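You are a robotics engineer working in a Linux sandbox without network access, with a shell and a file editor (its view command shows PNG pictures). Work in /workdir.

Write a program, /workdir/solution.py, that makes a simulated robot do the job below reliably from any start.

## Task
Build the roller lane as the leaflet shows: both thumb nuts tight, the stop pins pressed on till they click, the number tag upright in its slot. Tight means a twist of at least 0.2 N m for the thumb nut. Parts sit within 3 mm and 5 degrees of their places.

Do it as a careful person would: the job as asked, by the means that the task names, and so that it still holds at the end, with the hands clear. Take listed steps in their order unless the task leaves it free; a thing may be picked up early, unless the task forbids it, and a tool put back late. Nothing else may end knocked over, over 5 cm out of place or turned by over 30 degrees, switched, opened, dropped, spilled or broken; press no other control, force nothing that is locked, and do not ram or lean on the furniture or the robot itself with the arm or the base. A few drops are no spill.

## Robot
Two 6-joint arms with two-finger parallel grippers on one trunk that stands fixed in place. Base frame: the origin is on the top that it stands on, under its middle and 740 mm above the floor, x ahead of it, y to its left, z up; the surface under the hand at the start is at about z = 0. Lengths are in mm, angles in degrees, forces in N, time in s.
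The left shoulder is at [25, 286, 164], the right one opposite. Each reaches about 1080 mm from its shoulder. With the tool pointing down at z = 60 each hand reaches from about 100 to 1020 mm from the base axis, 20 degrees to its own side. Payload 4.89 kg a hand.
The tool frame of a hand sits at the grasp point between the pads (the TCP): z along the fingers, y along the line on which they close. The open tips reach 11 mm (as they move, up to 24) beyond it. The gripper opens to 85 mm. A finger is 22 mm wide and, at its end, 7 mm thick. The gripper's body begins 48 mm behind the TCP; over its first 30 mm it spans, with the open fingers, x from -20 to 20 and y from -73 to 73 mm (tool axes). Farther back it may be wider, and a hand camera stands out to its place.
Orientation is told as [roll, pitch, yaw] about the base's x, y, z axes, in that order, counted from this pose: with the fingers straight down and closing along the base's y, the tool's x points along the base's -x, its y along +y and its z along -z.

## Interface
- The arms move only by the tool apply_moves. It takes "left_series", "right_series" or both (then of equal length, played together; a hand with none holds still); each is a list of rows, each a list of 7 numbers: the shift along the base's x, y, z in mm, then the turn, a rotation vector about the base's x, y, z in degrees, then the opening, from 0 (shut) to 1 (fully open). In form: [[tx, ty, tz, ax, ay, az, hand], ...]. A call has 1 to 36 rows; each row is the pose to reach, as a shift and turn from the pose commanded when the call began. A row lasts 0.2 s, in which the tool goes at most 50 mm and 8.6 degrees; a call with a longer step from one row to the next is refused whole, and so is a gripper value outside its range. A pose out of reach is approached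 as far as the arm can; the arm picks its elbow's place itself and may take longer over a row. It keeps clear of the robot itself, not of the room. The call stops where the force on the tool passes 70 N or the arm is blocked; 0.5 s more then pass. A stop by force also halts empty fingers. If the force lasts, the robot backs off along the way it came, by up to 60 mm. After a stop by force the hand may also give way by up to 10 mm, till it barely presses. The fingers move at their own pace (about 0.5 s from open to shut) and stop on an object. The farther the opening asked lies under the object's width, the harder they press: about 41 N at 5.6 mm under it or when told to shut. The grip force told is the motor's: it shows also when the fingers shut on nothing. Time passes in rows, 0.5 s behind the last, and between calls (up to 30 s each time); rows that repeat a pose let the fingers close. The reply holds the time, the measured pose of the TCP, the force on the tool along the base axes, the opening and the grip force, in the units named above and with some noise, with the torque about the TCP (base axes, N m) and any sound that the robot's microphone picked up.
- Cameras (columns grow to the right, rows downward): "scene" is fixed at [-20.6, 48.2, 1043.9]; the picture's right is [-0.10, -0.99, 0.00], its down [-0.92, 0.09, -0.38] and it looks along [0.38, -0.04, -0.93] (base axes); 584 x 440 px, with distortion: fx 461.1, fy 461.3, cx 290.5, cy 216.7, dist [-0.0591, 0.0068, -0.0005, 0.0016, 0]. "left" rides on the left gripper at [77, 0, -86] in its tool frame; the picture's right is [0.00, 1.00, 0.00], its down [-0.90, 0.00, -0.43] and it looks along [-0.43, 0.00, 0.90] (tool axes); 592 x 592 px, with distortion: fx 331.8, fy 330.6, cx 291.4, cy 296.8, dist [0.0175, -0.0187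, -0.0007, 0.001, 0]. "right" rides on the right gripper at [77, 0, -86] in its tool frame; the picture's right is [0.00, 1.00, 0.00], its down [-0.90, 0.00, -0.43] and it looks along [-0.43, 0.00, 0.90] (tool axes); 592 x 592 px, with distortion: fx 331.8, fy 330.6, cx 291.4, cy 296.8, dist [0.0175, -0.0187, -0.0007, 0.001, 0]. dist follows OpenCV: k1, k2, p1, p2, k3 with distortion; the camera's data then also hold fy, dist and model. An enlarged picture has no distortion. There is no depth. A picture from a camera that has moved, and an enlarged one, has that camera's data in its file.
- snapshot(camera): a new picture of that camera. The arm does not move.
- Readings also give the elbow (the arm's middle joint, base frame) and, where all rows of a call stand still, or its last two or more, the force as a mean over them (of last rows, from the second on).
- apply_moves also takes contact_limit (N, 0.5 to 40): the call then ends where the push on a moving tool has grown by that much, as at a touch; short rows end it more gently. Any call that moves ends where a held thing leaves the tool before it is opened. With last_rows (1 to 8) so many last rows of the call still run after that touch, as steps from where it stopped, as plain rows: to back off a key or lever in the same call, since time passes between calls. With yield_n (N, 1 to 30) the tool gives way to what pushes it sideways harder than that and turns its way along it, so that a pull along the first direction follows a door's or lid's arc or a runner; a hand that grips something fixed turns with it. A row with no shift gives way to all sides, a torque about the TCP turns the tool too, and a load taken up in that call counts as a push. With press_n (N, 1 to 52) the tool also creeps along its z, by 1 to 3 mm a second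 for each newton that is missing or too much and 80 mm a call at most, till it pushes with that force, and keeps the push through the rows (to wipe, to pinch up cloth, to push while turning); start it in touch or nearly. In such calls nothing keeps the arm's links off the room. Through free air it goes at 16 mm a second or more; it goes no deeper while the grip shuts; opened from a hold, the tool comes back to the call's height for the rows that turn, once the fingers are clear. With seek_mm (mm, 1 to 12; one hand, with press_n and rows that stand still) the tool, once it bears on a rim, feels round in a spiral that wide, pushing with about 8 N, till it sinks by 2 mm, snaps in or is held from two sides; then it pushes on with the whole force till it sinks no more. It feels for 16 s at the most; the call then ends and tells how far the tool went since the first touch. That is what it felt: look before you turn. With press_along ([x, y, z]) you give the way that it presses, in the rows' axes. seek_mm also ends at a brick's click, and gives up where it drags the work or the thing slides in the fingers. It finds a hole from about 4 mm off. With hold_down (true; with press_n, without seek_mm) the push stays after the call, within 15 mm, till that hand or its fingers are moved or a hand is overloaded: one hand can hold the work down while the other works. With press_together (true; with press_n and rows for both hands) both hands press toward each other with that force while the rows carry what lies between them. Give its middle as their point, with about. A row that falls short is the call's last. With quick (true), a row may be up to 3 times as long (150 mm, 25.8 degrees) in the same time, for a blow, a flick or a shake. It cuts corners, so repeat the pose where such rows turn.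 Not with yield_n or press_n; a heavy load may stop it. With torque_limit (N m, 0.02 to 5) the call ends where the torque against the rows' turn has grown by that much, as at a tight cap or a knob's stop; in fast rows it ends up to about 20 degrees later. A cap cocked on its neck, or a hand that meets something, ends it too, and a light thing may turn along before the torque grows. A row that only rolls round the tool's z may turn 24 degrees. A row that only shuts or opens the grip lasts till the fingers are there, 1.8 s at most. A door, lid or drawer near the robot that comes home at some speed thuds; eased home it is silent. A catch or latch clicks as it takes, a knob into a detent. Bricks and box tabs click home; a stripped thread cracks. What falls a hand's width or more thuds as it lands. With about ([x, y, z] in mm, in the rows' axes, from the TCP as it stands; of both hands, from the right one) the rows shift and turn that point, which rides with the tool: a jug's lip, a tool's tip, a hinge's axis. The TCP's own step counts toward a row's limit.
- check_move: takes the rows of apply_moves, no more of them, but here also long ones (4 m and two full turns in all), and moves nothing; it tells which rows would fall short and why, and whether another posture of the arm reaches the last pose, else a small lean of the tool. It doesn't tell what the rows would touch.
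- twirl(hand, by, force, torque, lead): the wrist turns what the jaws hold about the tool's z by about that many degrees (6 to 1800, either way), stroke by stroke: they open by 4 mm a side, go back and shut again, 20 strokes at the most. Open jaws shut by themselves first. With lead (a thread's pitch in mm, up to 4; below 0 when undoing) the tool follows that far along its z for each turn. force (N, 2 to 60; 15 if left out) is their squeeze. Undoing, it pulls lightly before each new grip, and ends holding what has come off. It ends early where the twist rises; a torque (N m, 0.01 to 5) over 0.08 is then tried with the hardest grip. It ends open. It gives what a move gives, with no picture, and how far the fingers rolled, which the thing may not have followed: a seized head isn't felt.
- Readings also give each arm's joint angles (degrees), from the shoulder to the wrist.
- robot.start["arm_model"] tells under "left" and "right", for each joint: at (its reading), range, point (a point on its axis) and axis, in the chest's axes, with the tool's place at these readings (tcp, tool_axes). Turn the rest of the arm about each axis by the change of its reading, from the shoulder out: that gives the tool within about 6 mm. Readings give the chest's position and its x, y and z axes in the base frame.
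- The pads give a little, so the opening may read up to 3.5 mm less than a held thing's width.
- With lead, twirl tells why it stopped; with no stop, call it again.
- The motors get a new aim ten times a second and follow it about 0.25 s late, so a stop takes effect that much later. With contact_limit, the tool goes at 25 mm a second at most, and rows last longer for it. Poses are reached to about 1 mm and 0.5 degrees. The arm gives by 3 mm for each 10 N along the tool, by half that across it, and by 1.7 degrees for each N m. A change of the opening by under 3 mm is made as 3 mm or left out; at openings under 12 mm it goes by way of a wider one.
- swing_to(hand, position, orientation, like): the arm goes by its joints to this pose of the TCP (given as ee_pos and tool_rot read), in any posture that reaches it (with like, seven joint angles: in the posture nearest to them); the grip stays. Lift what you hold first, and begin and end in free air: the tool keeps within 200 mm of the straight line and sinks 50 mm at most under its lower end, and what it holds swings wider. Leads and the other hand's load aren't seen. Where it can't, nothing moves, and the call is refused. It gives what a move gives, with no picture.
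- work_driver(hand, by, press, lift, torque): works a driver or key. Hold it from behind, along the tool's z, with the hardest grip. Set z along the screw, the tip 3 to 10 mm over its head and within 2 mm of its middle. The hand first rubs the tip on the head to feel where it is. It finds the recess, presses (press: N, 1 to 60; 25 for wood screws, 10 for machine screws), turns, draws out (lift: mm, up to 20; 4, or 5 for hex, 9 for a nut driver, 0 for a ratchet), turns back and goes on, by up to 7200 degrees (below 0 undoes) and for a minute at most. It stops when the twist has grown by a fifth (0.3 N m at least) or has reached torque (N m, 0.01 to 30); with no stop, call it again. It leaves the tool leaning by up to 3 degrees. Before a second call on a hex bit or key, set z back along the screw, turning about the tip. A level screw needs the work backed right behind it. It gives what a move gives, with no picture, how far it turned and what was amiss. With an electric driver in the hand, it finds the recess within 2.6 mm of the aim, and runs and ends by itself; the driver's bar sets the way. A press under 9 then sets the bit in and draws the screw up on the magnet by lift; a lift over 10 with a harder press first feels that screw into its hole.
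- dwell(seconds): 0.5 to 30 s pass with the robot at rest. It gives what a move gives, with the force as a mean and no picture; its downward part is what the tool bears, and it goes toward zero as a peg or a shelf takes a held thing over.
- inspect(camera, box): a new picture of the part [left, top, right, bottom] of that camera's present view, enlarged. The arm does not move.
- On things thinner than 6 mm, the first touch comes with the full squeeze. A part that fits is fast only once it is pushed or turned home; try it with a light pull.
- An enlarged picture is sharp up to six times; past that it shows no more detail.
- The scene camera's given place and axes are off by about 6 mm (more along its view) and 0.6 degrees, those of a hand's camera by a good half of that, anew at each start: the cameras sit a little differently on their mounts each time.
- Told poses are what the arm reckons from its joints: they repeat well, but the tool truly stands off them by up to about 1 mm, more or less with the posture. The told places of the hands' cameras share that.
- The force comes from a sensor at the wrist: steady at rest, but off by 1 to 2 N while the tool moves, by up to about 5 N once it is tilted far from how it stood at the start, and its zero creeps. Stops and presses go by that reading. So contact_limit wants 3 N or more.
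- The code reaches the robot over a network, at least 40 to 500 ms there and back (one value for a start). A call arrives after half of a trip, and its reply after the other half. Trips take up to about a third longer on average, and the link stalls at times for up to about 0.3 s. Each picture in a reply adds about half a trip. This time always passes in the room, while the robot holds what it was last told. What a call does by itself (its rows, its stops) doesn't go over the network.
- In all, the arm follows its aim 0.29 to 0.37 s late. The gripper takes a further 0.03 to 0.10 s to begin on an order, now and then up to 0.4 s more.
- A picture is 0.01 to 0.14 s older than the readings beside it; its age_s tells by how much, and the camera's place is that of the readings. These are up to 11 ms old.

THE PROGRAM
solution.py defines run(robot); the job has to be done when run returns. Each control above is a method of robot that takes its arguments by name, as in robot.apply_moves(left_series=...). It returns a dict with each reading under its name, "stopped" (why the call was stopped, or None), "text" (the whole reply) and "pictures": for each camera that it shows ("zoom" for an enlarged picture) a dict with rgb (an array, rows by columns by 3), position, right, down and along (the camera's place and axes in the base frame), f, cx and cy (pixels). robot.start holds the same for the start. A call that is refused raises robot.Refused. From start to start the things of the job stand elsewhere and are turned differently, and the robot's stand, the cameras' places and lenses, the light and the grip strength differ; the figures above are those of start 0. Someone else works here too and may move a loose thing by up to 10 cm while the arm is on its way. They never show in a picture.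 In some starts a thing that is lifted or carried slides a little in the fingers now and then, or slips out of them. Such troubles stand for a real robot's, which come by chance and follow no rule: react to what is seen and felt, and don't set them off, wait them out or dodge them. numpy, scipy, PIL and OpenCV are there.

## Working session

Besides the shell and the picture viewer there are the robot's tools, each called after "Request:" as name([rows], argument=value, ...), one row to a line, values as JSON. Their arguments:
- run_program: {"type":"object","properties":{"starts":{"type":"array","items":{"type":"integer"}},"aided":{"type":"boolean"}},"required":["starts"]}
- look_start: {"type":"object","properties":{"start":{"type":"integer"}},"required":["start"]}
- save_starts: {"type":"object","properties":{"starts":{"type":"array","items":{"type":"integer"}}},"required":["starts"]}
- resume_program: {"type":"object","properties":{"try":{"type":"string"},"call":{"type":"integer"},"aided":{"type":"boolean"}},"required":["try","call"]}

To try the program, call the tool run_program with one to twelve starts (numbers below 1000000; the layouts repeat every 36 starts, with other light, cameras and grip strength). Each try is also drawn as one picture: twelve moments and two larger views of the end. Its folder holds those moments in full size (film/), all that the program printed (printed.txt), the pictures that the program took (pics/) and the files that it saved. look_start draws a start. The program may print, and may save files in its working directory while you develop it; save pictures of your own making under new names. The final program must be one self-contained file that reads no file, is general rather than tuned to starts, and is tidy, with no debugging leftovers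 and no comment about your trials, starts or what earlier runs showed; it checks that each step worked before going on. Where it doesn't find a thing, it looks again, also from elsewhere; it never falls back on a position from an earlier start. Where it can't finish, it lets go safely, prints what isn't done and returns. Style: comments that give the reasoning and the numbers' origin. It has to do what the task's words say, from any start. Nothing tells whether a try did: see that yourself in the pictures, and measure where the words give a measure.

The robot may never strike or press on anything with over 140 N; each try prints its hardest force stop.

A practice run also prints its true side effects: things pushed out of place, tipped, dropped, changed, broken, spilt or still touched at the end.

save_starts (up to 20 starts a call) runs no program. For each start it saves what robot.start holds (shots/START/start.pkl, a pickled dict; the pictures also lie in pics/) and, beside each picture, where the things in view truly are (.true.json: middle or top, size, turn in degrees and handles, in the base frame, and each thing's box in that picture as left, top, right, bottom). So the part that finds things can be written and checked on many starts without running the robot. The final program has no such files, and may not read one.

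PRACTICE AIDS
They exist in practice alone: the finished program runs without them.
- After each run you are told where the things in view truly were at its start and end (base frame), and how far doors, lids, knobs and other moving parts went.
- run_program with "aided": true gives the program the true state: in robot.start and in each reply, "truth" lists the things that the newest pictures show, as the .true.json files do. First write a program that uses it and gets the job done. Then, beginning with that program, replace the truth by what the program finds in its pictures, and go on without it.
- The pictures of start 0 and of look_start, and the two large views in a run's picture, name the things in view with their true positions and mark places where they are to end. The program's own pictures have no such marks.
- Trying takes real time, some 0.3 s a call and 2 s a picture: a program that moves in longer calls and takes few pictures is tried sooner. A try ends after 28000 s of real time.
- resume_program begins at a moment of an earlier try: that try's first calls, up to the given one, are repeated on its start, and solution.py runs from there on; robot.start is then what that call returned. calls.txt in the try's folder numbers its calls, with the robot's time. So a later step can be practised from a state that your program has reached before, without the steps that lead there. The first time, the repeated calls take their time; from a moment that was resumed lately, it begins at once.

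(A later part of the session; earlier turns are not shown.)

```bash
cd /workdir && ls -la . src dev && cat build.sh && wc -l src/*.py && cat src/a_geom.py src/b_parts.py
```

```text
.:
total 128
drwxr-xr-x  9 agent agent  4096 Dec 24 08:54 .
drwxr-xr-x 22 root  root   4096 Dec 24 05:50 ..
-rwxr-xr-x  1 agent agent   208 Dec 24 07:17 build.sh
drwxr-xr-x  2 agent agent  4096 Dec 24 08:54 dev
drwxr-xr-x  2 agent agent  4096 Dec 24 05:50 pics
drwxr-xr-x 48 agent agent  4096 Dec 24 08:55 runs
drwxr-xr-x 38 agent agent  4096 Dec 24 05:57 shots
-rw-r--r--  1 agent agent 88873 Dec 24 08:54 solution.py
drwxr-xr-x  2 agent agent  4096 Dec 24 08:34 src
drwxr-xr-x  3 agent agent  4096 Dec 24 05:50 start0
drwxr-xr-x  3 agent agent  4096 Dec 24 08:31 tmp

dev:
total 160
drwxr-xr-x 2 agent agent 4096 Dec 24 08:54 .
drwxr-xr-x 9 agent agent 4096 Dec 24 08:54 ..
-rw-r--r-- 1 agent agent 2362 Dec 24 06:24 an4.py
-rw-r--r-- 1 agent agent 2351 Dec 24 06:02 base0.py
-rw-r--r-- 1 agent agent 1794 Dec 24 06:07 dims.pkl
-rw-r--r-- 1 agent agent 3420 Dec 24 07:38 dims2.py
-rw-r--r-- 1 agent agent 1007 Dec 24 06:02 e1.py
-rw-r--r-- 1 agent agent 2011 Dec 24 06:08 e2.py
-rw-r--r-- 1 agent agent 1294 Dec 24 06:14 e3.py
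-rw-r--r-- 1 agent agent 2166 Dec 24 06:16 e4.py
-rw-r--r-- 1 agent agent  957 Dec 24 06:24 e5.py
-rw-r--r-- 1 agent agent 1236 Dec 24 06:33 e6.py
-rw-r--r-- 1 agent agent  951 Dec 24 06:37 e7.py
-rw-r--r-- 1 agent agent 2163 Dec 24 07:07 e8.py
-rw-r--r-- 1 agent agent 1339 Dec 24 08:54 e9.py
-rw-r--r-- 1 agent agent 3989 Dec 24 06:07 fitdims.py
-rw-r--r-- 1 agent agent 2004 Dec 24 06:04 geo.py
-rw-r--r-- 1 agent agent 2019 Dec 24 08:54 hooks.py
-rw-r--r-- 1 agent agent 2066 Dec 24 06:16 kin0.py
-rw-r--r-- 1 agent agent 3640 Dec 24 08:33 lib.py
-rw-r--r-- 1 agent agent  896 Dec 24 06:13 meas.py
-rw-r--r-- 1 agent agent  894 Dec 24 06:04 mont.py
-rw-r--r-- 1 agent agent 1031 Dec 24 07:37 ov.py
-rw-r--r-- 1 agent agent  881 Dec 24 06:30 t0.py
-rw-r--r-- 1 agent agent  644 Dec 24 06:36 t1.py
-rw-r--r-- 1 agent agent  717 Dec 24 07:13 t10.py
-rw-r--r-- 1 agent agent  984 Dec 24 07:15 t11.py
-rw-r--r-- 1 agent agent 1291 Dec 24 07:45 t12.py
-rw-r--r-- 1 agent agent  784 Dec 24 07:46 t13.py
-rw-r--r-- 1 agent agent 1151 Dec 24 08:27 t14.py
-rw-r--r-- 1 agent agent  778 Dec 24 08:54 t15.py
-rw-r--r-- 1 agent agent  268 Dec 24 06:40 t2.py
-rw-r--r-- 1 agent agent 2090 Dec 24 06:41 t3.py
-rw-r--r-- 1 agent agent  196 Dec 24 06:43 t4.py
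-rw-r--r-- 1 agent agent 1666 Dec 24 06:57 t5.py
-rw-r--r-- 1 agent agent  988 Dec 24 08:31 t6.py
-rw-r--r-- 1 agent agent 2371 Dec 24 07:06 t7.py
-rw-r--r-- 1 agent agent  808 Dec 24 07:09 t8.py
-rw-r--r-- 1 agent agent 1989 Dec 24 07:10 t9.py
-rw-r--r-- 1 agent agent 2740 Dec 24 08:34 tail.py

src:
total 108
drwxr-xr-x 2 agent agent  4096 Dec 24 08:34 .
drwxr-xr-x 9 agent agent  4096 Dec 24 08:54 ..
-rw-r--r-- 1 agent agent  7669 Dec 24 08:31 a_geom.py
-rw-r--r-- 1 agent agent  7776 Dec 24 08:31 b_parts.py
-rw-r--r-- 1 agent agent 14763 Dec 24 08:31 c_view.py
-rw-r--r-- 1 agent agent 10813 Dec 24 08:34 d_arm.py
-rw-r--r-- 1 agent agent  8923 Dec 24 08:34 f_room.py
-rw-r--r-- 1 agent agent  9838 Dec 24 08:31 g_plan.py
-rw-r--r-- 1 agent agent 12579 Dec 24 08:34 h_eyes.py
-rw-r--r-- 1 agent agent   718 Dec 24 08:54 i_find.py
-rw-r--r-- 1 agent agent  9696 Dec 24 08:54 k_job.py
#!/bin/sh
cd /workdir
if [ "$1" = final ]; then cat src/[a-y]_*.py > solution.py; else cat src/[a-y]_*.py dev/tail.py dev/hooks.py $2 > solution.py; fi
python3 -m py_compile solution.py && rm -rf __pycache__
  203 src/a_geom.py
  179 src/b_parts.py
  264 src/c_view.py
  220 src/d_arm.py
  162 src/f_room.py
  184 src/g_plan.py
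  250 src/h_eyes.py
   19 src/i_find.py
  223 src/k_job.py
 1704 total
import copy
import itertools
from dataclasses import dataclass

import cv2
import numpy as np
from scipy.spatial.transform import Rotation

# ----------------------------------------------------------------------------------------------
# Poses. A pose is a 4 x 4 matrix; lengths are in mm and angles in degrees throughout.
# ----------------------------------------------------------------------------------------------

EX, EY, EZ = np.eye(3)


class Trouble(Exception):
    """Something didn't work out; the message tells what was seen or felt."""


def rot(vector):
    return Rotation.from_rotvec(np.radians(vector)).as_matrix()


def rotvec(matrix):
    return np.degrees(Rotation.from_matrix(matrix[:3, :3]).as_rotvec())


def pose(place=(0, 0, 0), axes=None):
    T = np.eye(4)
    T[:3, 3] = place
    if axes is not None:
        T[:3, :3] = axes
    return T


def shift(x=0.0, y=0.0, z=0.0):
    return pose((x, y, z))


def turn(x=0.0, y=0.0, z=0.0):
    return pose(axes=rot((x, y, z)))


def flat(x, y, z, yaw):
    return pose((x, y, z), rot((0, 0, yaw)))


def nudge(six):
    """A small motion given as three shifts and a rotation vector."""
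    return pose(six[:3], rot(six[3:6]))


def inv(T):
    return pose(-T[:3, :3].T @ T[:3, 3], T[:3, :3].T)


def apply(T, points):
    return np.asarray(points, float) @ T[:3, :3].T + T[:3, 3]


def norm(v):
    return np.linalg.norm(v, axis=-1)


def unit(v):
    return v / np.maximum(norm(v), 1e-9)[..., None]


def yaw_of(T):
    return np.degrees(np.arctan2(T[1, 0], T[0, 0]))


def wrap(angle, period=360.0):
    return (angle + period / 2) % period - period / 2


def angle_between(a, b):
    return np.degrees(np.arccos(np.clip(np.dot(unit(a), unit(b)), -1, 1)))


def gap(A, B):
    """How far two poses are apart: (mm, degrees)."""
    return norm(A[:3, 3] - B[:3, 3]), norm(rotvec(inv(A) @ B))


# ----------------------------------------------------------------------------------------------
# Shapes: the edges that a camera can see, and the solids that hide them or are in the way.
# ----------------------------------------------------------------------------------------------

class Shape:
    def __init__(self, spacing):
        self.spacing = spacing
        self.points = np.zeros((0, 3))
        self.tangents = np.zeros((0, 3))
        self.boxes = []  # (low corner, high corner)
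        self.drums = []  # (axis number, middle, half length, radius)
        self.tubes = []  # drums whose two outlines are used as edges
        self.low, self.high = np.full(3, np.inf), np.full(3, -np.inf)  # a box around all solids

    def _add(self, points, tangents):
        self.points = np.vstack([self.points, points])
        self.tangents = np.vstack([self.tangents, np.broadcast_to(tangents, points.shape)])

    def _enclose(self, low, high):
        self.low, self.high = np.minimum(self.low, low), np.maximum(self.high, high)

    def _fractions(self, length, widest=np.inf):
        count = max(2, round(length / min(self.spacing, widest)))
        return (np.arange(count)[:, None] + 0.5) / count

    def line(self, a, b):
        a, b = np.array(a, float), np.array(b, float)
        self._add(a + (b - a) * self._fractions(norm(b - a)), unit(b - a))

    def outline(self, corners):
        for a, b in zip(corners, corners[1:] + corners[:1]):
            self.line(a, b)

    def rectangle(self, x0, x1, y0, y1, z):
        self.outline([(x0, y0, z), (x1, y0, z), (x1, y1, z), (x0, y1, z)])

    def ring(self, middle, radius, axis=2, count=16):
        a = np.linspace(0, 2 * np.pi, count, endpoint=False)[:, None]
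        u, v = np.eye(3)[(axis + 1) % 3], np.eye(3)[(axis + 2) % 3]
        self._add(np.array(middle) + radius * (np.cos(a) * u + np.sin(a) * v),
                  np.cos(a) * v - np.sin(a) * u)

    def box(self, x0, x1, y0, y1, z0, z1, edges=False):
        self.boxes.append((np.minimum((x0, y0, z0), (x1, y1, z1)).astype(float),
                           np.maximum((x0, y0, z0), (x1, y1, z1)).astype(float)))
        self._enclose(*self.boxes[-1])
        if edges:
            self.rectangle(x0, x1, y0, y1, z0)
            self.rectangle(x0, x1, y0, y1, z1)
            for x, y in itertools.product((x0, x1), (y0, y1)):
                self.line((x, y, z0), (x, y, z1))

    def drum(self, middle, length, radius, axis=2, outlines=True):
        self.drums.append((axis, np.array(middle, float), length / 2, radius))
        half = np.where(np.arange(3) == axis, length / 2, radius)
        self._enclose(middle - half, middle + half)
        if outlines:
            self.tubes.append(self.drums[-1])

    @property
    def middle(self):
        return (self.low + self.high) / 2

    def lowest(self, up):
        """The height of the lowest point, with this direction upward."""
        return min([np.minimum(low * up, high * up).sum() for low, high in self.boxes]
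                   + [middle @ up - half * abs(up[axis]) - radius * np.sqrt(max(1 - up[axis] ** 2, 0))
                      for axis, middle, half, radius in self.drums])

    def extent(self, direction):
        return -self.lowest(direction) - self.lowest(-direction)

    def edges(self, eye):
        """Points and tangents of all edges, with the outlines of round bodies as seen from eye."""
        points, tangents = [self.points], [self.tangents]
        for axis, middle, half, radius in self.tubes:
            along = np.eye(3)[axis]
            out = (eye - middle) * (1 - along)
            if norm(out) > 2 * radius:
                c = radius / norm(out)
                steps = (self._fractions(2 * half, radius / 2) * 2 - 1) * half * along
                for side in (-1, 1):
                    rim = c * unit(out) + side * np.sqrt(1 - c * c) * np.cross(along, unit(out))
                    points.append(middle + radius * rim + steps)
                    tangents.append(np.broadcast_to(along, steps.shape))
        return np.vstack(points), np.vstack(tangents)

    def hides(self, points, eye, grow):
        """Which points a solid, grown by so much, hides from eye (all in this shape's axes)."""
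        ray = eye - points
        ray = np.where(np.abs(ray) < 1e-9, 1e-9, ray)
        hidden = np.zeros(len(points), bool)
        for low, high in self.boxes:
            a, b = (low - grow - points) / ray, (high + grow - points) / ray
            enter, leave = np.minimum(a, b).max(1), np.maximum(a, b).min(1)
            hidden |= np.maximum(enter, 0) < np.minimum(leave, 1)
        for axis, middle, half, radius in self.drums:
            p = points - middle
            a, b = (-half - grow - p[:, axis]) / ray[:, axis], (half + grow - p[:, axis]) / ray[:, axis]
            enter, leave = np.maximum(np.minimum(a, b), 0), np.minimum(np.maximum(a, b), 1)
            across = 1 - np.eye(3)[axis]
            p, r = p * across, ray * across
            nearest = np.clip(-(p * r).sum(1) / (r * r).sum(1), enter, leave)
            hidden |= (enter < leave) & (norm(p + nearest[:, None] * r) < radius + grow)
        return hidden

    def distance(self, points):
        """Distance of each point from the nearest solid; below zero inside one."""
        best = np.full(len(points), np.inf)
        for low, high in self.boxes:
            d = np.maximum(low - points, points - high)
            best = np.minimum(best, norm(np.maximum(d, 0)) + np.minimum(d.max(1), 0))
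        for axis, middle, half, radius in self.drums:
            p = points - middle
            d = np.c_[np.abs(p[:, axis]) - half, norm(p * (1 - np.eye(3)[axis])) - radius]
            best = np.minimum(best, norm(np.maximum(d, 0)) + np.minimum(d.max(1), 0))
        return best

# ----------------------------------------------------------------------------------------------
# The kit, as measured in close pictures. A part's own axes: z up as it sits in the lane, the
# fingers close along x, and y is its long side. The frame's: origin on the table midway between
# the studs, x from the deck toward the open end.
# ----------------------------------------------------------------------------------------------

NOTCHES = (-115, -69, -23, 23, 69, 115)
TRAY_SLOTS = (-105, -63, -21, 21, 63, 105)
SIDES = (-1, 1)


def trough_shape(first, last, notches, inner, floor, top):
    """A floor between two notched walls, as both the frame and the roller tray have."""
    s = Shape(7)
    ends = [first] + [x + e for x in notches for e in (-5.4, 5.4)] + [last]
    for g in SIDES:
        for a, b in zip(ends[::2], ends[1::2]):
            s.rectangle(a, b, g * inner, g * 71, top)
        s.box(first, last, g * inner, g * 71, 0, top)
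        s.line((first, g * 71, 0), (last, g * 71, 0))
        s.line((last, g * 71, 0), (last, g * 71, top))
    s.rectangle(first, last, -inner, inner, floor)
    s.box(first, last, -inner, inner, 0, floor)
    return s


def frame_shape():
    s = trough_shape(-140, 150, NOTCHES, 57, 7, 40)
    for g in SIDES:
        s.line((-205, g * 71, 0), (-140, g * 71, 0))
        for x, y, top, radius, tip in ((-92, 64, 49, 2.5, 1.3), (92, 64, 49, 2.5, 1.3),
                                       (0, 64, 66, 3, 2), (-158, 26, 56, 3, 1.8)):
            s.ring((x, g * y, top), tip, count=8)
            s.drum((x, g * y, (top + 30) / 2), top - 30, radius)
        s.line((g * 21, -29, 13), (g * 21, 29, 13))
        s.line((-194 + g * 4.5, -20, 30), (-194 + g * 4.5, 20, 30))
        s.box(g * 18, g * 21, -29, 29, 7, 13)
        s.line((-205, g * 71, 0), (-205, g * 71, 30))
    s.rectangle(-205, -140, -71, 71, 30)
    s.line((-205, -71, 0), (-205, 71, 0))
    s.box(-205, -140, -71, 71, 0, 30)
    return s


def reader_shape():
    s = Shape(3)
    s.box(-16.7, 16.7, -24.7, 24.7, 0.3, 13.7, edges=True)  # 34 x 50 x 14 with rounded edges
    return s


def roller_shape():
    s = Shape(4)
    s.drum((0, 0, 0), 106, 11, axis=1)
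    s.drum((0, 0, 0), 110, 9, axis=1, outlines=False)
    for g in SIDES:
        s.drum((0, g * 62, 0), 14, 3, axis=1)
        s.ring((0, g * 53, 0), 11, axis=1, count=24)
        s.ring((0, g * 55, 0), 9, axis=1, count=24)
        s.ring((0, g * 69, 0), 2.8, axis=1, count=8)
    return s


def holed_bar_shape(width, length, height, holes):
    s = Shape(length / 30)
    s.box(-width / 2, width / 2, -length / 2, length / 2, 0, height, edges=True)
    for y, radius in holes:
        s.ring((0, y, height), radius)
    return s


def tag_shape():
    s = Shape(3)
    s.box(-2, 2, -20, 20, 0.3, 35.7, edges=True)
    return s


def nut_shape():
    s = Shape(3)
    s.drum((0, 0, 2.5), 5, 7, outlines=False)
    s.drum((0, 0, 10.7), 11, 12.6)
    s.ring((0, 0, 5.2), 12.6, count=36)
    s.ring((0, 0, 16.3), 12.6, count=36)
    s.ring((0, 0, 17), 5.3)  # the brass bush
    s.ring((0, 0, 17), 3.3)
    return s


def pin_shape():
    s = Shape(2)
    s.drum((0, 0, 9.5), 19, 8)
    s.drum((0, 0, 20.5), 3, 4.5, outlines=False)
    s.ring((0, 0, 0), 8, count=24)
    s.ring((0, 0, 19), 8, count=24)
    s.ring((0, 0, 22), 4.5)
    return s


def tag_holder_shape():
    s = Shape(4)
    for g in SIDES:
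        s.box(g * 4.5, g * 20, -30, 30, 0, 20, edges=True)
    return s


FRAME, TRAY, TAG_HOLDER = frame_shape(), trough_shape(-125, 125, TRAY_SLOTS, 58, 6, 28), tag_holder_shape()


class Kind:
    """A kind of thing.

    colour, size: its look from above, at the height `level` over the table.
    tips, floor: in own axes, where the fingertips belong, and how low their corners may come.
    slack: how much wider than the thing the fingers open.
    others: second-best grips, each as (turned by, shifted along it by, raised by).
    entry: how far above its place it first meets the lane.
    falls: the other ways in which it can come to rest, as rotation vectors.
    holds: for a tray or holder, the height of the origin of what sits in it."""

    def __init__(self, name, shape, colour, size, level, tips=0, floor=0, slack=14, others=(), entry=0, falls=(),
                 holds=0):
        self.name, self.shape, self.colour, self.size, self.level = name, shape, colour, size, level
        self.tips, self.floor, self.slack, self.others, self.entry = tips, floor, slack, others, entry
        self.holds = holds
        self.round = size[0] == size[1]
        self.turns = np.arange(0, 360, 15 if self.round else 180)  # after these it is the same thing
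        # Its poses on the table, the upright one first.
        self.rests = [pose((0, 0, -shape.lowest(rot(v)[2])), rot(v)) for v in [(0, 0, 0), *falls]]

    def rest_of(self, T):
        """The way of resting that is nearest to this pose."""
        return max(self.rests, key=lambda rest: rest[2, :3] @ T[2, :3])


class Thing:
    def __init__(self, kind, at):
        self.kind, self.shape, self.at = kind, kind.shape, at
        self.placed = False
        self.lost = False  # it isn't at `at` any more
        self.carrier = None  # the tray, holder or frame that it sits in

    @property
    def middle(self):
        return apply(self.at, self.shape.middle)

    def covers(self, points, grow=0.0):
        """Whether points lie over the thing's footprint, grown by so much."""
        local = apply(inv(self.at), points * (1, 1, 0) + self.middle * EZ)
        return ((local > self.shape.low - grow) & (local < self.shape.high + grow)).all(-1)


ON_SIDE, ON_FLANK, ON_TOP = (90, 0, 0), (0, 90, 0), (180, 0, 0)
ON_BOSS = (42, 0, 0)  # a nut leaning on the rims of its boss and its body

LANE = Kind("frame", FRAME, "solid", (355, 142), 20)
ROLLER_TRAY = Kind("roller tray", TRAY, "solid", (250, 142), 20, holds=23.5)
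HOLDER = Kind("tag holder", TAG_HOLDER, "black", (40, 60), 12, holds=6)
# The reader is taken above the pocket's rim, and a roller with the fingers in the 20 mm gaps beside it.
READER = Kind("tag reader", reader_shape(), "orange", (34, 50), 10, tips=7, floor=7, others=[(90, 0, 0)], entry=6,
              falls=[ON_SIDE, ON_FLANK])
BRAKE = Kind("brake roller", roller_shape(), "black", (22, 110), 11, tips=-5.5, floor=-10, slack=7, entry=16)
ROLLER = Kind("lane roller", BRAKE.shape, "white", (22, 110), 11, tips=-5.5, floor=-10, slack=7, entry=16)
RAIL = Kind("guide rail", holed_bar_shape(14, 260, 14, ((-92, 3.3), (0, 3.7), (92, 3.3))), "blue", (14, 260), 9,
            tips=3.5, floor=3, slack=10, others=[(0, 0, 4), (0, 46, 0), (0, -46, 0), (0, 46, 4), (0, -46, 4)],
            entry=26, falls=[ON_FLANK])
NUT = Kind("thumb nut", nut_shape(), "black", (26, 26), 10, tips=5, floor=3, entry=12, falls=[ON_BOSS, ON_SIDE, ON_TOP])
BAR = Kind("stop bar", holed_bar_shape(22, 100, 12, ((-26, 3.7), (26, 3.7))), "red", (22, 100), 8,
           tips=3, floor=2.5, slack=9, others=[(0, 36, 0), (0, -36, 0)], entry=26, falls=[ON_FLANK])
PIN = Kind("stop pin", pin_shape(), "yellow", (16, 16), 12, tips=6, floor=3, entry=14, falls=[ON_SIDE, ON_TOP])
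TAG = Kind("number tag", tag_shape(), "white", (4, 40), 20, tips=22, floor=17, entry=14, falls=[ON_FLANK])

# The leaflet's steps in order: what goes where, in the frame's axes. The brake roller takes the
# second notch from the stop end.
STEPS = ([(READER, shift(0, 0, 7)), (BRAKE, shift(NOTCHES[1], 0, 35))]
         + [(ROLLER, shift(x, 0, 35)) for x in NOTCHES if x != NOTCHES[1]]
         + [(RAIL, flat(0, g * 64, 40, 90)) for g in SIDES]
         + [(NUT, shift(0, g * 64, 54)) for g in SIDES]
         + [(BAR, shift(-158, 0, 30))]
         + [(PIN, shift(-158, g * 26, 42)) for g in SIDES]
         + [(TAG, shift(-194, 0, 16))])
```

```bash
cd /workdir && cat src/c_view.py src/d_arm.py
```

```text
# ----------------------------------------------------------------------------------------------
# Pictures, and fitting a shape's edges to them.
# ----------------------------------------------------------------------------------------------

EDGE = 0.12  # slope of a just usable edge, about three times that of the cameras' grain


class View:
    """One picture. `told` is the camera's pose as the robot tells it, `at` the corrected one."""

    def __init__(self, picture, mount_error=np.eye(4), table=0.0, blockers=(), mat=None, things=()):
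        self.rgb = np.ascontiguousarray(picture["rgb"])
        axes = np.array([picture["right"], picture["down"], picture["along"]], float).T
        self.told = pose(picture["position"] - table * EZ, Rotation.from_matrix(axes).as_matrix())
        self.at = self.told @ mount_error
        self.focal = np.array([picture["f"], picture.get("fy", picture["f"])], float)
        self.middle = np.array([picture["cx"], picture["cy"]], float)
        self.dist = np.array(picture.get("dist", np.zeros(5)), float)
        self.size = np.array(self.rgb.shape[1::-1])
        self.blockers = list(blockers)  # (shape, pose) of things that may stand in front
        self.things = things  # the kit
        self.mat = mat  # the mat's colour in this camera
        self._slopes, self._colours, self._clear = {}, None, None

    @property
    def eye(self):
        return self.at[:3, 3]

    def among_things(self, but):
        """The same picture, less what the kit's other things hide."""
        view = copy.copy(self)
        view.blockers = self.blockers + [(t.shape, t.at) for t in self.things if t is not but and not t.lost]
        return view

    def lens(self, q):
        """Pixels of points given in the camera's axes."""
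        depth = np.maximum(q[..., 2], 1e-3)
        x, y = np.clip(q[..., 0] / depth, -1.6, 1.6), np.clip(q[..., 1] / depth, -1.6, 1.6)
        k1, k2, p1, p2, k3 = self.dist
        r = x * x + y * y
        g = 1 + r * (k1 + r * (k2 + r * k3))
        return np.stack([x * g + 2 * p1 * x * y + p2 * (r + 2 * x * x),
                         y * g + p1 * (r + 2 * y * y) + 2 * p2 * x * y], -1) * self.focal + self.middle

    def project(self, points):
        return self.lens(apply(inv(self.at), points))

    def rays(self, pixels):
        K = np.array([[self.focal[0], 0, self.middle[0]], [0, self.focal[1], self.middle[1]], [0, 0, 1]])
        xy = cv2.undistortPoints(np.asarray(pixels, float).reshape(-1, 1, 2), K, self.dist).reshape(-1, 2)
        return np.c_[xy, np.ones(len(xy))] @ self.at[:3, :3].T

    def on_level(self, pixels, z):
        rays = self.rays(pixels)
        return self.eye + rays * ((z - self.eye[2]) / np.minimum(rays[:, 2], -1e-3))[:, None]

    def shows(self, points, border=4):
        """Which points lie in the picture with no known thing in front of them."""
        q = apply(inv(self.at), points)
        pixels = self.lens(q)
        seen = (q[:, 2] > 30) & (pixels > border).all(1) & (pixels < self.size - 1 - border).all(1)
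        for shape, T in self.blockers:
            back = inv(T)
            seen[seen] = ~shape.hides(apply(back, points[seen]), apply(back, self.eye), 0.5)
        return seen

    def slopes(self, blur):
        """Colour slopes along the columns and rows. The root evens out dark and bright edges."""
        if blur not in self._slopes:
            soft = cv2.GaussianBlur(np.sqrt(self.rgb.astype(np.float32)), (0, 0), blur)
            scale = blur / 8  # a step then gives the same slope at any blur
            self._slopes[blur] = (cv2.Sobel(soft, -1, 1, 0, scale=scale), cv2.Sobel(soft, -1, 0, 1, scale=scale))
        return self._slopes[blur]

    def edge_strength(self, pixels, normals, blur):
        """How strong an edge across the normals is at these pixels (rows by columns by 2)."""
        at = pixels.astype(np.float32)
        gx, gy = (cv2.remap(g, at[..., 0], at[..., 1], cv2.INTER_LINEAR) for g in self.slopes(blur))
        nx, ny = normals[..., :1], normals[..., 1:]
        return np.maximum(norm(gx * nx + gy * ny) - norm(gx * ny - gy * nx), 0)

    def visible_edges(self, shape, T):
        """The shape's edge points in sight (own axes), their pixels and the edges' normals there."""
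        eye = apply(inv(T), self.eye)
        points, tangents = shape.edges(eye)
        keep = self.shows(apply(T, points))
        keep[keep] = ~shape.hides(points[keep], eye, -0.2)
        keep &= norm(np.cross(tangents, unit(eye - points))) > 0.25  # not seen end on
        points, tangents = points[keep], tangents[keep]
        pixels = self.project(apply(T, points))
        along = unit(self.project(apply(T, points + 0.1 * tangents)) - pixels)
        return points, pixels, along[:, ::-1] * (1, -1)

    def match(self, shape, T, reach):
        """For each visible edge point, the best edge in the picture within reach (mm) across it."""
        points, pixels, normals = self.visible_edges(shape, T)
        if len(points) == 0:
            return points, pixels, normals, np.zeros(0), np.ones(0)
        per_mm = self.focal[0] / apply(inv(self.at) @ T, points)[:, 2]
        span = np.maximum(reach * per_mm, 1.5)
        steps = np.arange(-np.ceil(span.max()) - 1, np.ceil(span.max()) + 2)
        blur = 1.0 if span.mean() < 10 else 1.6
        strength = self.edge_strength(pixels[:, None] + steps[:, None] * normals[:, None], normals[:, None], blur)
        left, mid, right = strength[:, :-2], strength[:, 1:-1], strength[:, 2:]
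        off = np.abs(steps[1:-1]) / span[:, None]
        merit = np.where((mid >= left) & (mid > right) & (off <= 1), mid / (mid + EDGE) * (1 - 0.6 * off), 0)
        rows, best = np.arange(len(points)), merit.argmax(1)
        a, b, c = left[rows, best], mid[rows, best], right[rows, best]
        peak = steps[1:-1][best] + np.clip(0.5 * (a - c) / np.minimum(a - 2 * b + c, -1e-6), -0.5, 0.5)
        weight = np.where(merit[rows, best] > 0, b * b / (b * b + EDGE * EDGE), 0)
        return points, pixels + peak[:, None] * normals, normals, weight, per_mm

    def misses(self, match, T):
        """How far (mm) the matched edges lie from those of the shape at pose T."""
        points, pixels, normals, _, per_mm = match
        return ((self.project(apply(T, points)) - pixels) * normals).sum(1) / per_mm

    def colours(self):
        """For each colour of the kit, how well each pixel fits it, from 0 to 1.

        Logarithms less those of the mat cancel the light and the camera's cast. In `green` the mat
        then lies at 0, greys near -0.14, blue at -0.33, red at -0.45 and yellow at 0.3; in `red`
        greys lie at 0.3, orange at 0.7 and red at 1.1."""
        if self._colours is None:
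            r, g, b = cv2.split(log_colours(self.rgb) - self.mat)
            green, red = g - 0.3 * r - 0.7 * b, r - g
            mat = ramp(abs(green - 0.01), 0.11, 0.07) * ramp(red, 0.24, 0.16) * ramp(abs(g + 0.2), 0.6, 0.5)
            grey = (1 - mat) * ramp(green, 0.1, 0.05) * ramp(red, 0.6, 0.5)
            self._colours = {
                "mat": mat, "solid": 1 - mat,
                "black": grey * ramp(g, -0.05, -0.25) * ramp(b, 0.1, -0.1),
                "white": grey * ramp(g, -0.05, 0.2) * ramp(green, -0.32, -0.26),
                "yellow": ramp(green, 0.07, 0.15) * ramp(red, 0.05, 0.15),
                "orange": ramp(red, 0.42, 0.55) * ramp(green, -0.34, -0.26) * ramp(green, 0.14, 0.06),
                "red": ramp(red, 0.5, 0.7) * ramp(green, -0.2, -0.3),
                "blue": ramp(green, -0.2, -0.27) * ramp(red, 0.5, 0.35) * ramp(b, -0.3, -0.1)}
        return self._colours

    def lookup(self, colours, points):
        """These colours' shares at points (rows by columns by 3), and whether the robot lets them be seen."""
        if self._clear is None:
            pixels = np.stack(np.meshgrid(*(np.arange(2.0, n, 4) for n in self.size)), -1)
            clear = self.shows(self.on_level(pixels.reshape(-1, 2), 0), 0).reshape(pixels.shape[:2])
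            self._clear = cv2.resize(cv2.erode(clear.astype(np.float32), None), tuple(self.size))
        # Pixels vary smoothly over a plane, so those of every fourth point are enough.
        at = self.project(points[::4, ::4]).astype(np.float32)
        at = cv2.warpAffine(at, np.diag([4.0, 4.0, 0])[:2], points.shape[1::-1], borderMode=cv2.BORDER_REPLICATE)
        seen = cv2.remap(self._clear, at, None, cv2.INTER_LINEAR)
        return np.array([cv2.remap(self.colours()[c], at, None, cv2.INTER_LINEAR) * seen for c in colours] + [seen])


def ramp(x, zero, one):
    return np.clip((x - zero) / (one - zero), 0, 1)


def log_colours(rgb):
    return np.log(cv2.GaussianBlur(rgb.astype(np.float32), (0, 0), 0.8) + 5)


def mat_colour(views):
    """The mat is the greenest third of what these overviews show above the fingers."""
    pixels = np.vstack([log_colours(v.rgb)[:v.size[1] // 2:4, ::4].reshape(-1, 3) for v in views])
    green = pixels @ (-0.3, 1, -0.7)
    return np.median(pixels[green > np.percentile(green, 70)], 0)


def share(views, colour, shape, T):
    """The share of this colour where the pictures show the core of a shape."""
    core = np.array(list(itertools.product((-0.3, 0, 0.3), np.linspace(-0.3, 0.3, 7), (0, 0.15, 0.3))))
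    points = apply(T, shape.middle + core * (shape.high - shape.low))
    pixels = [view.project(points[view.shows(points)]).round().astype(int) for view in views]
    found = np.concatenate([view.colours()[colour][p[:, 1], p[:, 0]] for view, p in zip(views, pixels)])
    return found.sum() / max(len(found), 10)


def search(views, shape, T, spans, steps, about=None):
    """The pose, on a grid of small motions from T, at which the shape's edges are strongest.

    The motions count in the axes, and turn round the origin, of the pose `about`, else of T."""
    about = T if about is None else about
    grid = np.array(list(itertools.product(*(np.arange(-s, s + 1e-6, d) for s, d in zip(spans, steps)))))
    turns = Rotation.from_rotvec(np.radians(grid[:, 3:])).as_matrix()
    score, count = np.zeros(len(grid)), 1
    for view in views:
        points, _, normals = view.visible_edges(shape, T)
        every = len(points) // 200 + 1
        points, normals = apply(inv(about) @ T, points[::every]), normals[::every]
        if len(points):
            moved = apply(about, np.einsum("nij,kj->nki", turns, points) + grid[:, None, :3])
            blur = np.clip(round(0.6 * max(steps[:3]) * view.focal[0] / norm(view.eye - T[:3, 3])), 1, 4)
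            strength = view.edge_strength(view.project(moved), normals[None], blur)
            score += (strength / (strength + 2 * EDGE)).sum(1)
            count += len(points)
    # Of two poses that fit about as well, the nearer one wins.
    score *= (1 - 0.1 * (np.abs(grid) / np.maximum(spans, 1e-6)).max(1)) / count
    return about @ nudge(grid[score.argmax()]) @ inv(about) @ T, score.max()


def settle(misses, weights, guess, spread, scale):
    """Robust least squares for values that are expected within their spread of zero."""
    spread = np.array(spread, float)
    for _ in range(3):
        miss = misses(guess)
        slopes = np.array([(misses(guess + 0.01 * e) - miss) / 0.01 if s else 0 * miss
                           for e, s in zip(np.eye(len(guess)), spread)]).T * spread
        # Edge errors come in runs, so all points together count as 20 that are good to 0.25 mm.
        w = weights / (1 + (miss / scale) ** 2) * 20 / 0.25 ** 2 / max(weights.sum(), 20)
        normal = slopes.T @ (w[:, None] * slopes) + np.eye(len(guess))
        guess = guess - spread * np.linalg.solve(normal, slopes.T @ (w * miss) + guess / np.maximum(spread, 1e-9))
    return guess


def fit(views, shape, T, spread, reaches=(1.5, 1, 0.7), about=None):
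    """The pose near T that puts the shape's edges on those in the pictures, and the share that fit."""
    about = T if about is None else about
    local, six = inv(about) @ T, np.zeros(6)
    for reach in reaches:
        matches = [view.match(shape, about @ nudge(six) @ local, reach) for view in views]
        weights = np.concatenate([m[3] for m in matches])

        def misses(six):
            return np.concatenate([view.misses(m, about @ nudge(six) @ local) for view, m in zip(views, matches)])

        if len(weights) < 12:
            return T, 0.0
        six = settle(misses, weights, six, spread, reach / 3)
    allowed = np.maximum(0.5, 0.8 / np.concatenate([m[4] for m in matches]))
    return about @ nudge(six) @ local, float(np.mean(weights * (np.abs(misses(six)) < allowed)))


def spot(views, colour, size, level, near, radius, taken=(), on_mat=True):
    """Patches of this colour and size, seen from above: (score, x, y, yaw), the best first.

    A patch scores by its colour inside, times the mat (or any other colour) in a band around it.
    Its middle may not lie on one of the taken things."""
    cell = max(2.0, round(np.sqrt(min(size)) / 2))
    half = np.array(size) / 2
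    reach = norm(half) + 18
    xs = np.arange(max(near[0] - radius, -40) - reach, min(near[0] + radius, 720) + reach, cell)
    ys = np.arange(near[1] - radius - reach, near[1] + radius + reach, cell)
    points = np.stack(np.meshgrid(xs, ys, [level], indexing="ij"), -1)[:, :, 0]
    inner, mat, seen = sum(view.lookup((colour, "mat"), points) for view in views)
    inner, outer, seen = (m / np.maximum(seen, 1) for m in (inner, mat if on_mat else seen - inner, seen))
    steps = np.arange(-round(reach / cell), round(reach / cell) + 1) * cell
    offsets = np.stack(np.meshgrid(steps, steps, indexing="ij"), -1)
    best, best_yaw = np.zeros(seen.shape), np.zeros(seen.shape)
    for yaw in [0] if size[0] == size[1] else np.arange(0, 180, min(10, 900 / max(size))):
        local = offsets @ rot((0, 0, yaw))[:2, :2]
        out = norm(local) - half[0] if size[0] == size[1] else (np.abs(local) - half).max(-1)
        score = 1.0
        for image, zone in ((inner, out < 0), (outer, (out > 4) & (out < 14))):
            kernel = zone.astype(np.float32) / zone.sum()
            # What no view shows counts neither way, as long as it is a small part.
            score = score * cv2.filter2D(image, -1, kernel) / np.maximum(cv2.filter2D(seen, -1, kernel), 0.7)
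        best_yaw[score > best] = yaw
        best = np.maximum(best, score)
    best[norm(points[..., :2] - near[:2]) > radius] = 0
    while best.max() > 0.1:
        i, j = np.unravel_index(best.argmax(), best.shape)
        if not any(thing.covers(points[i, j]) for thing in taken):
            yield best[i, j], xs[i], ys[j], best_yaw[i, j]
        local = (points[..., :2] - (xs[i], ys[j])) @ rot((0, 0, best_yaw[i, j]))[:2, :2]
        best[(np.abs(local) < half + min(*half, 15)).all(-1)] = 0
# ----------------------------------------------------------------------------------------------
# The arms: kinematics, the room that they take up, and moves.
# ----------------------------------------------------------------------------------------------

DOWN = np.diag([-1.0, 1.0, -1.0])  # the tool's axes at roll = pitch = yaw = 0
WIDEST = 85.0
NO_LOAD = np.zeros((0, 4))

# From robot.start["arm_model"]: upper arm, forearm, the wrist's two offsets, wrist to TCP. The
# joint ranges are the told ones less a few degrees; the fifth joint's is kept off the wrist's
# singular ends, and the elbow's off the stretched arm.
UPPER, FORE, ASIDE, AHEAD, HAND = 425.0, 392.0, 134.0, 100.0, 242.0
JOINT_LOW = np.array([-167, -92, 14, -63, 20, -171])
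JOINT_HIGH = np.array([167, 109, 161, 200, 160, 171])
FOLDED = np.array([-10.0, 70, 60, 90])  # joints 2 to 5 with the hand drawn in, 540 mm up
FARTHEST_BACK = -165  # the first joint of a parked arm

# The camera post between the arms, as rods (two ends and a radius): its foot and its pole. The
# bracket on it counts as a thing in the room, since the robot doesn't keep clear of it by itself.
POST = [((0, 0, 0), (0, 0, 30), 42), ((0, 0, 70), (-165, 0, 780), 15), ((-165, 0, 780), (-165, 0, 1100), 15)]
BRACKET = Shape(1)
BRACKET.box(-125, 71, -33, 33, 84, 110)


def tip_depth(opening):
    """How far the fingertips reach beyond the TCP: they swing on links 57 mm long."""
    return 24 - (57 - np.sqrt(57 ** 2 - (opening / 2 - 6) ** 2))


def hand_balls(opening):
    """Balls (x, y, z, radius, in tool axes) that cover the fingers, the gripper and its camera."""
    w, tip = opening / 2, tip_depth(opening)
    balls = [(0, 0, z, 40) for z in (-125, -165, -205, -245)]
    balls += [(0, 0, -70, 23), (-42, 0, -102, 24), (48, 0, -108, 18), (82, 0, -100, 25)]
    for g in SIDES:
        balls += [(x, g * (w + 3.5), tip - z, 3.5) for x in (-7.5, 0, 7.5) for z in (3.5, 12, 24)]
        balls += [(x, g * (w + 8), tip - z, 6) for x in (-5, 5) for z in (13, 24, 35)]
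        balls += [(0, g * (w + 19), tip - 52, 15), (0, g * 28, -72, 23), (0, g * (47 + w / 6), -75, 19)]
    return np.array(balls, float)


def hand_shape(opening):
    """The gripper as boxes in tool axes, for what it hides from its own camera."""
    w, tip = opening / 2, tip_depth(opening)
    s = Shape(1)
    s.box(-30, 30, -42, 42, -150, -50)
    for g in SIDES:
        s.box(-11, 11, g * w, g * (w + 7), tip - 38, tip)
        s.box(-12, 12, g * (w + 6), g * (w + 15), tip - 45, tip - 5)
        s.box(-19, 19, g * min(w, 8), g * (w + 16), -60, tip - 41)
        s.box(-15, 15, g * (w + 5), g * (w + 34), tip - 62, tip - 37)
        s.box(-15, 15, g * 30, g * 75, -95, tip - 50)
    return s


def rod_shape(a, b, radius):
    """A rod as a shape and its pose, a little thicker than it is."""
    a, b = np.ravel(a).astype(float), np.ravel(b).astype(float)
    s = Shape(1)
    s.drum((0, 0, 0), norm(b - a) + 1.5 * radius, radius + 8, outlines=False)
    return s, pose((a + b) / 2, Rotation.align_vectors([b - a], [EZ])[0].as_matrix())


def rod_distance(points, a, b):
    """Distance of points from the line piece a to b."""
    along = b - a
    t = np.clip(((points - a) * along).sum(-1) / (along * along).sum(-1), 0, 1)
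    return norm(points - a - t[..., None] * along)


def straight(A, B, step=40.0, swing=7.5):
    """Poses on the straight way from A to B, within what a row may do (50 mm, 8.6 degrees)."""
    mm, degrees = gap(A, B)
    count = int(max(1, np.ceil(mm / step), np.ceil(degrees / swing)))
    whole = rotvec(B[:3, :3] @ A[:3, :3].T)
    return [pose(A[:3, 3] + (B[:3, 3] - A[:3, 3]) * k / count, rot(whole * k / count) @ A[:3, :3])
            for k in range(1, count + 1)]


def raised(T, height):
    return shift(z=height) @ T


class Arm:
    def __init__(self, robot, name):
        self.robot, self.name = robot, name
        self.side = -1 if name == "left" else 1
        self.shoulder = np.array(robot.start["arm_model"][name]["point"][0]) + robot.start["chest position"]
        self.table = 0.0  # the table's height as the arm reckons it; all poses count from there
        self.read(robot.start)
        self.aim = self.at  # the pose last commanded, from which rows count
        self.asked = min(self.opening, WIDEST)
        self.camera = inv(self.at) @ View(robot.start["pictures"][name]).told
        self.mount_error = np.eye(4)
        self.calibrated = False
        self.thing = self.grip = self.held = None  # what it holds, how, and its pose in tool axes
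        self.mat = None  # the mat's colour in its camera
        self.parked = np.r_[-20 if name == "left" else -60, FOLDED, 0]  # until the room is known

    def read(self, reply):
        def value(key):
            return np.array(reply[f"{self.name}_{key}"], float)

        axes = Rotation.from_euler("xyz", value("tool_rot"), degrees=True).as_matrix() @ DOWN
        self.at = pose(value("ee_pos") - self.table * EZ, axes)
        self.q = np.delete(value("joint angles"), 2)  # the third reading is no joint
        self.force, self.torque = value("wrist_force"), value("ft_torque")
        self.opening = float(value("opening"))
        self.stopped, self.heard = reply.get("stopped") or "", str(reply.get("heard", ""))

    @property
    def load(self):
        return self.grip.load() if self.thing else NO_LOAD

    def calibrate(self, mount_error, table):
        self.mount_error, self.table, self.calibrated = mount_error, table, True
        self.at, self.aim = raised(self.at, -table), raised(self.aim, -table)

    def links(self, q):
        """For rows of joint angles: the tool poses, and the links as rods from the base outward."""
        q1, q2, q3, q4, q5, q6 = np.radians(np.atleast_2d(q)).T[..., None]
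        out = np.cos(self.side * q1) * EX + np.sin(self.side * q1) * EY
        aside = self.side * np.cross(EZ, out)

        def leaning(angle):
            return np.sin(angle) * out + np.cos(angle) * EZ

        shoulder = self.shoulder + 0 * out
        elbow = shoulder + UPPER * leaning(q2)
        wrist = elbow + FORE * leaning(q2 + q3)
        ahead = leaning(q2 + q3 - q4 + np.pi / 2)
        flange = wrist + ASIDE * aside + AHEAD * ahead
        z = leaning(q2 + q3 - q4 + np.pi) * np.sin(q5) + aside * np.cos(q5)
        x = -ahead * np.cos(q6) - self.side * np.cross(z, ahead) * np.sin(q6)
        tools = np.tile(np.eye(4), (len(z), 1, 1))
        tools[:, :3] = np.stack([x, np.cross(z, x), z, flange + HAND * z], -1)
        rods = [(shoulder * (1, 1, 0), shoulder + 20 * EZ, 60),
                (shoulder + 38 * aside, shoulder + 158 * aside, 60),
                (shoulder + 138 * aside, elbow + 138 * aside, 50),
                (elbow + 27 * aside, elbow + 147 * aside, 55),
                (elbow + 7 * aside, wrist + 7 * aside, 38),
                (wrist - 13 * aside, wrist + 127 * aside, 40),
                (flange - 110 * ahead, flange + 10 * ahead, 40)]
        return tools, rods

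    def joints(self, tools):
        """Joint angles (elbow up) for tool poses; rows of NaN where the arm can't take them."""
        tools = np.reshape(tools, (-1, 4, 4))
        x, z = tools[:, :3, 0], tools[:, :3, 2]
        d = tools[:, :3, 3] - HAND * z - self.shoulder
        with np.errstate(invalid="ignore"):
            bearing = np.arctan2(d[:, 1], d[:, 0]) - self.side * np.arcsin(ASIDE / norm(d[:, :2]))
            out = np.cos(bearing)[:, None] * EX + np.sin(bearing)[:, None] * EY
            lean = np.arctan2(-(z * out).sum(1), -z[:, 2])
            ahead = np.cos(lean)[:, None] * out - np.sin(lean)[:, None] * EZ
            far, high = ((d - AHEAD * ahead) * out).sum(1), (d - AHEAD * ahead)[:, 2]
            q3 = np.arccos((far ** 2 + high ** 2 - UPPER ** 2 - FORE ** 2) / (2 * UPPER * FORE))
            q2 = np.arctan2(far, high) - np.arctan2(FORE * np.sin(q3), UPPER + FORE * np.cos(q3))
            q5 = np.arccos(self.side * (z * np.cross(EZ, out)).sum(1))
            q6 = np.arctan2(-self.side * (z * np.cross(ahead, x)).sum(1), -(ahead * x).sum(1))
            q = np.degrees(np.c_[self.side * bearing, q2, q3, q2 + q3 - lean, q5, q6])
            q[:, 0] = wrap(q[:, 0])
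            q[~((q > JOINT_LOW) & (q < JOINT_HIGH)).all(1)] = np.nan
        return q

    def send(self, poses, opening=None, **limits):
        """One call through these poses. True if the tool got to the last one unhindered."""
        if opening is not None:
            self.asked = float(np.clip(opening, 0, WIDEST))
        rows = [[*map(float, T[:3, 3] - self.aim[:3, 3]), *map(float, rotvec(T[:3, :3] @ self.aim[:3, :3].T)),
                 self.asked / WIDEST] for T in poses]
        self.read(self.robot.apply_moves(**{self.name + "_series": rows}, **limits))
        mm, degrees = gap(self.at, poses[-1])
        arrived = not self.stopped and mm < 4 and degrees < 2
        # After a stop or a row that fell short, the robot counts on from where the tool is.
        self.aim = poses[-1] if arrived else self.at
        if "left the tool" in self.stopped:
            raise Trouble("it slipped out of the fingers")
        return arrived

    def follow(self, poses, opening=None, **limits):
        # 20 rows turn by less than half a turn, so that a rotation vector still tells the way.
        return all(self.send(poses[k:k + 20], opening, **limits) for k in range(0, len(poses), 20))

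    def go(self, T, opening=None, step=40.0, **limits):
        return self.follow(straight(self.aim, T, step) + [T], opening, **limits)

    def approach(self, T):
        """Down to exactly this pose. The joints stick a little, so the last mm go in stages, each
        aimed past its pose by what the one before fell short."""
        lag = np.eye(4)
        for height in (7, 4, 2, 0):
            if not self.go(raised(T, height) @ lag):
                return False
            lag = inv(self.at) @ self.aim
        return True

    def swing(self, postures):
        """Through these joint postures, as rows that are each as long as a row may be."""
        fine = self.links(sweep([self.q] + list(postures), 0.5))[0]
        rows = [self.aim]
        for T, following in zip(fine, fine[1:]):
            mm, degrees = gap(rows[-1], following)
            if mm > 42 or degrees > 7.5:
                rows.append(T)
        return self.follow(rows[1:] + [fine[-1]] * 2)

    def set_opening(self, opening):
        self.send([self.aim], opening)
        self.send([self.aim] * 2)


def sweep(postures, step):
    """Joint angles on the way through these postures, at most step degrees apart."""
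    legs = [np.linspace(a, b, int(np.abs(b - a).max() / step) + 2) for a, b in zip(postures, postures[1:])]
    return np.vstack(legs)


def tool_axes(yaw, pitch=0.0):
    return rot((0, 0, yaw)) @ rot((0, pitch, 0)) @ DOWN
```

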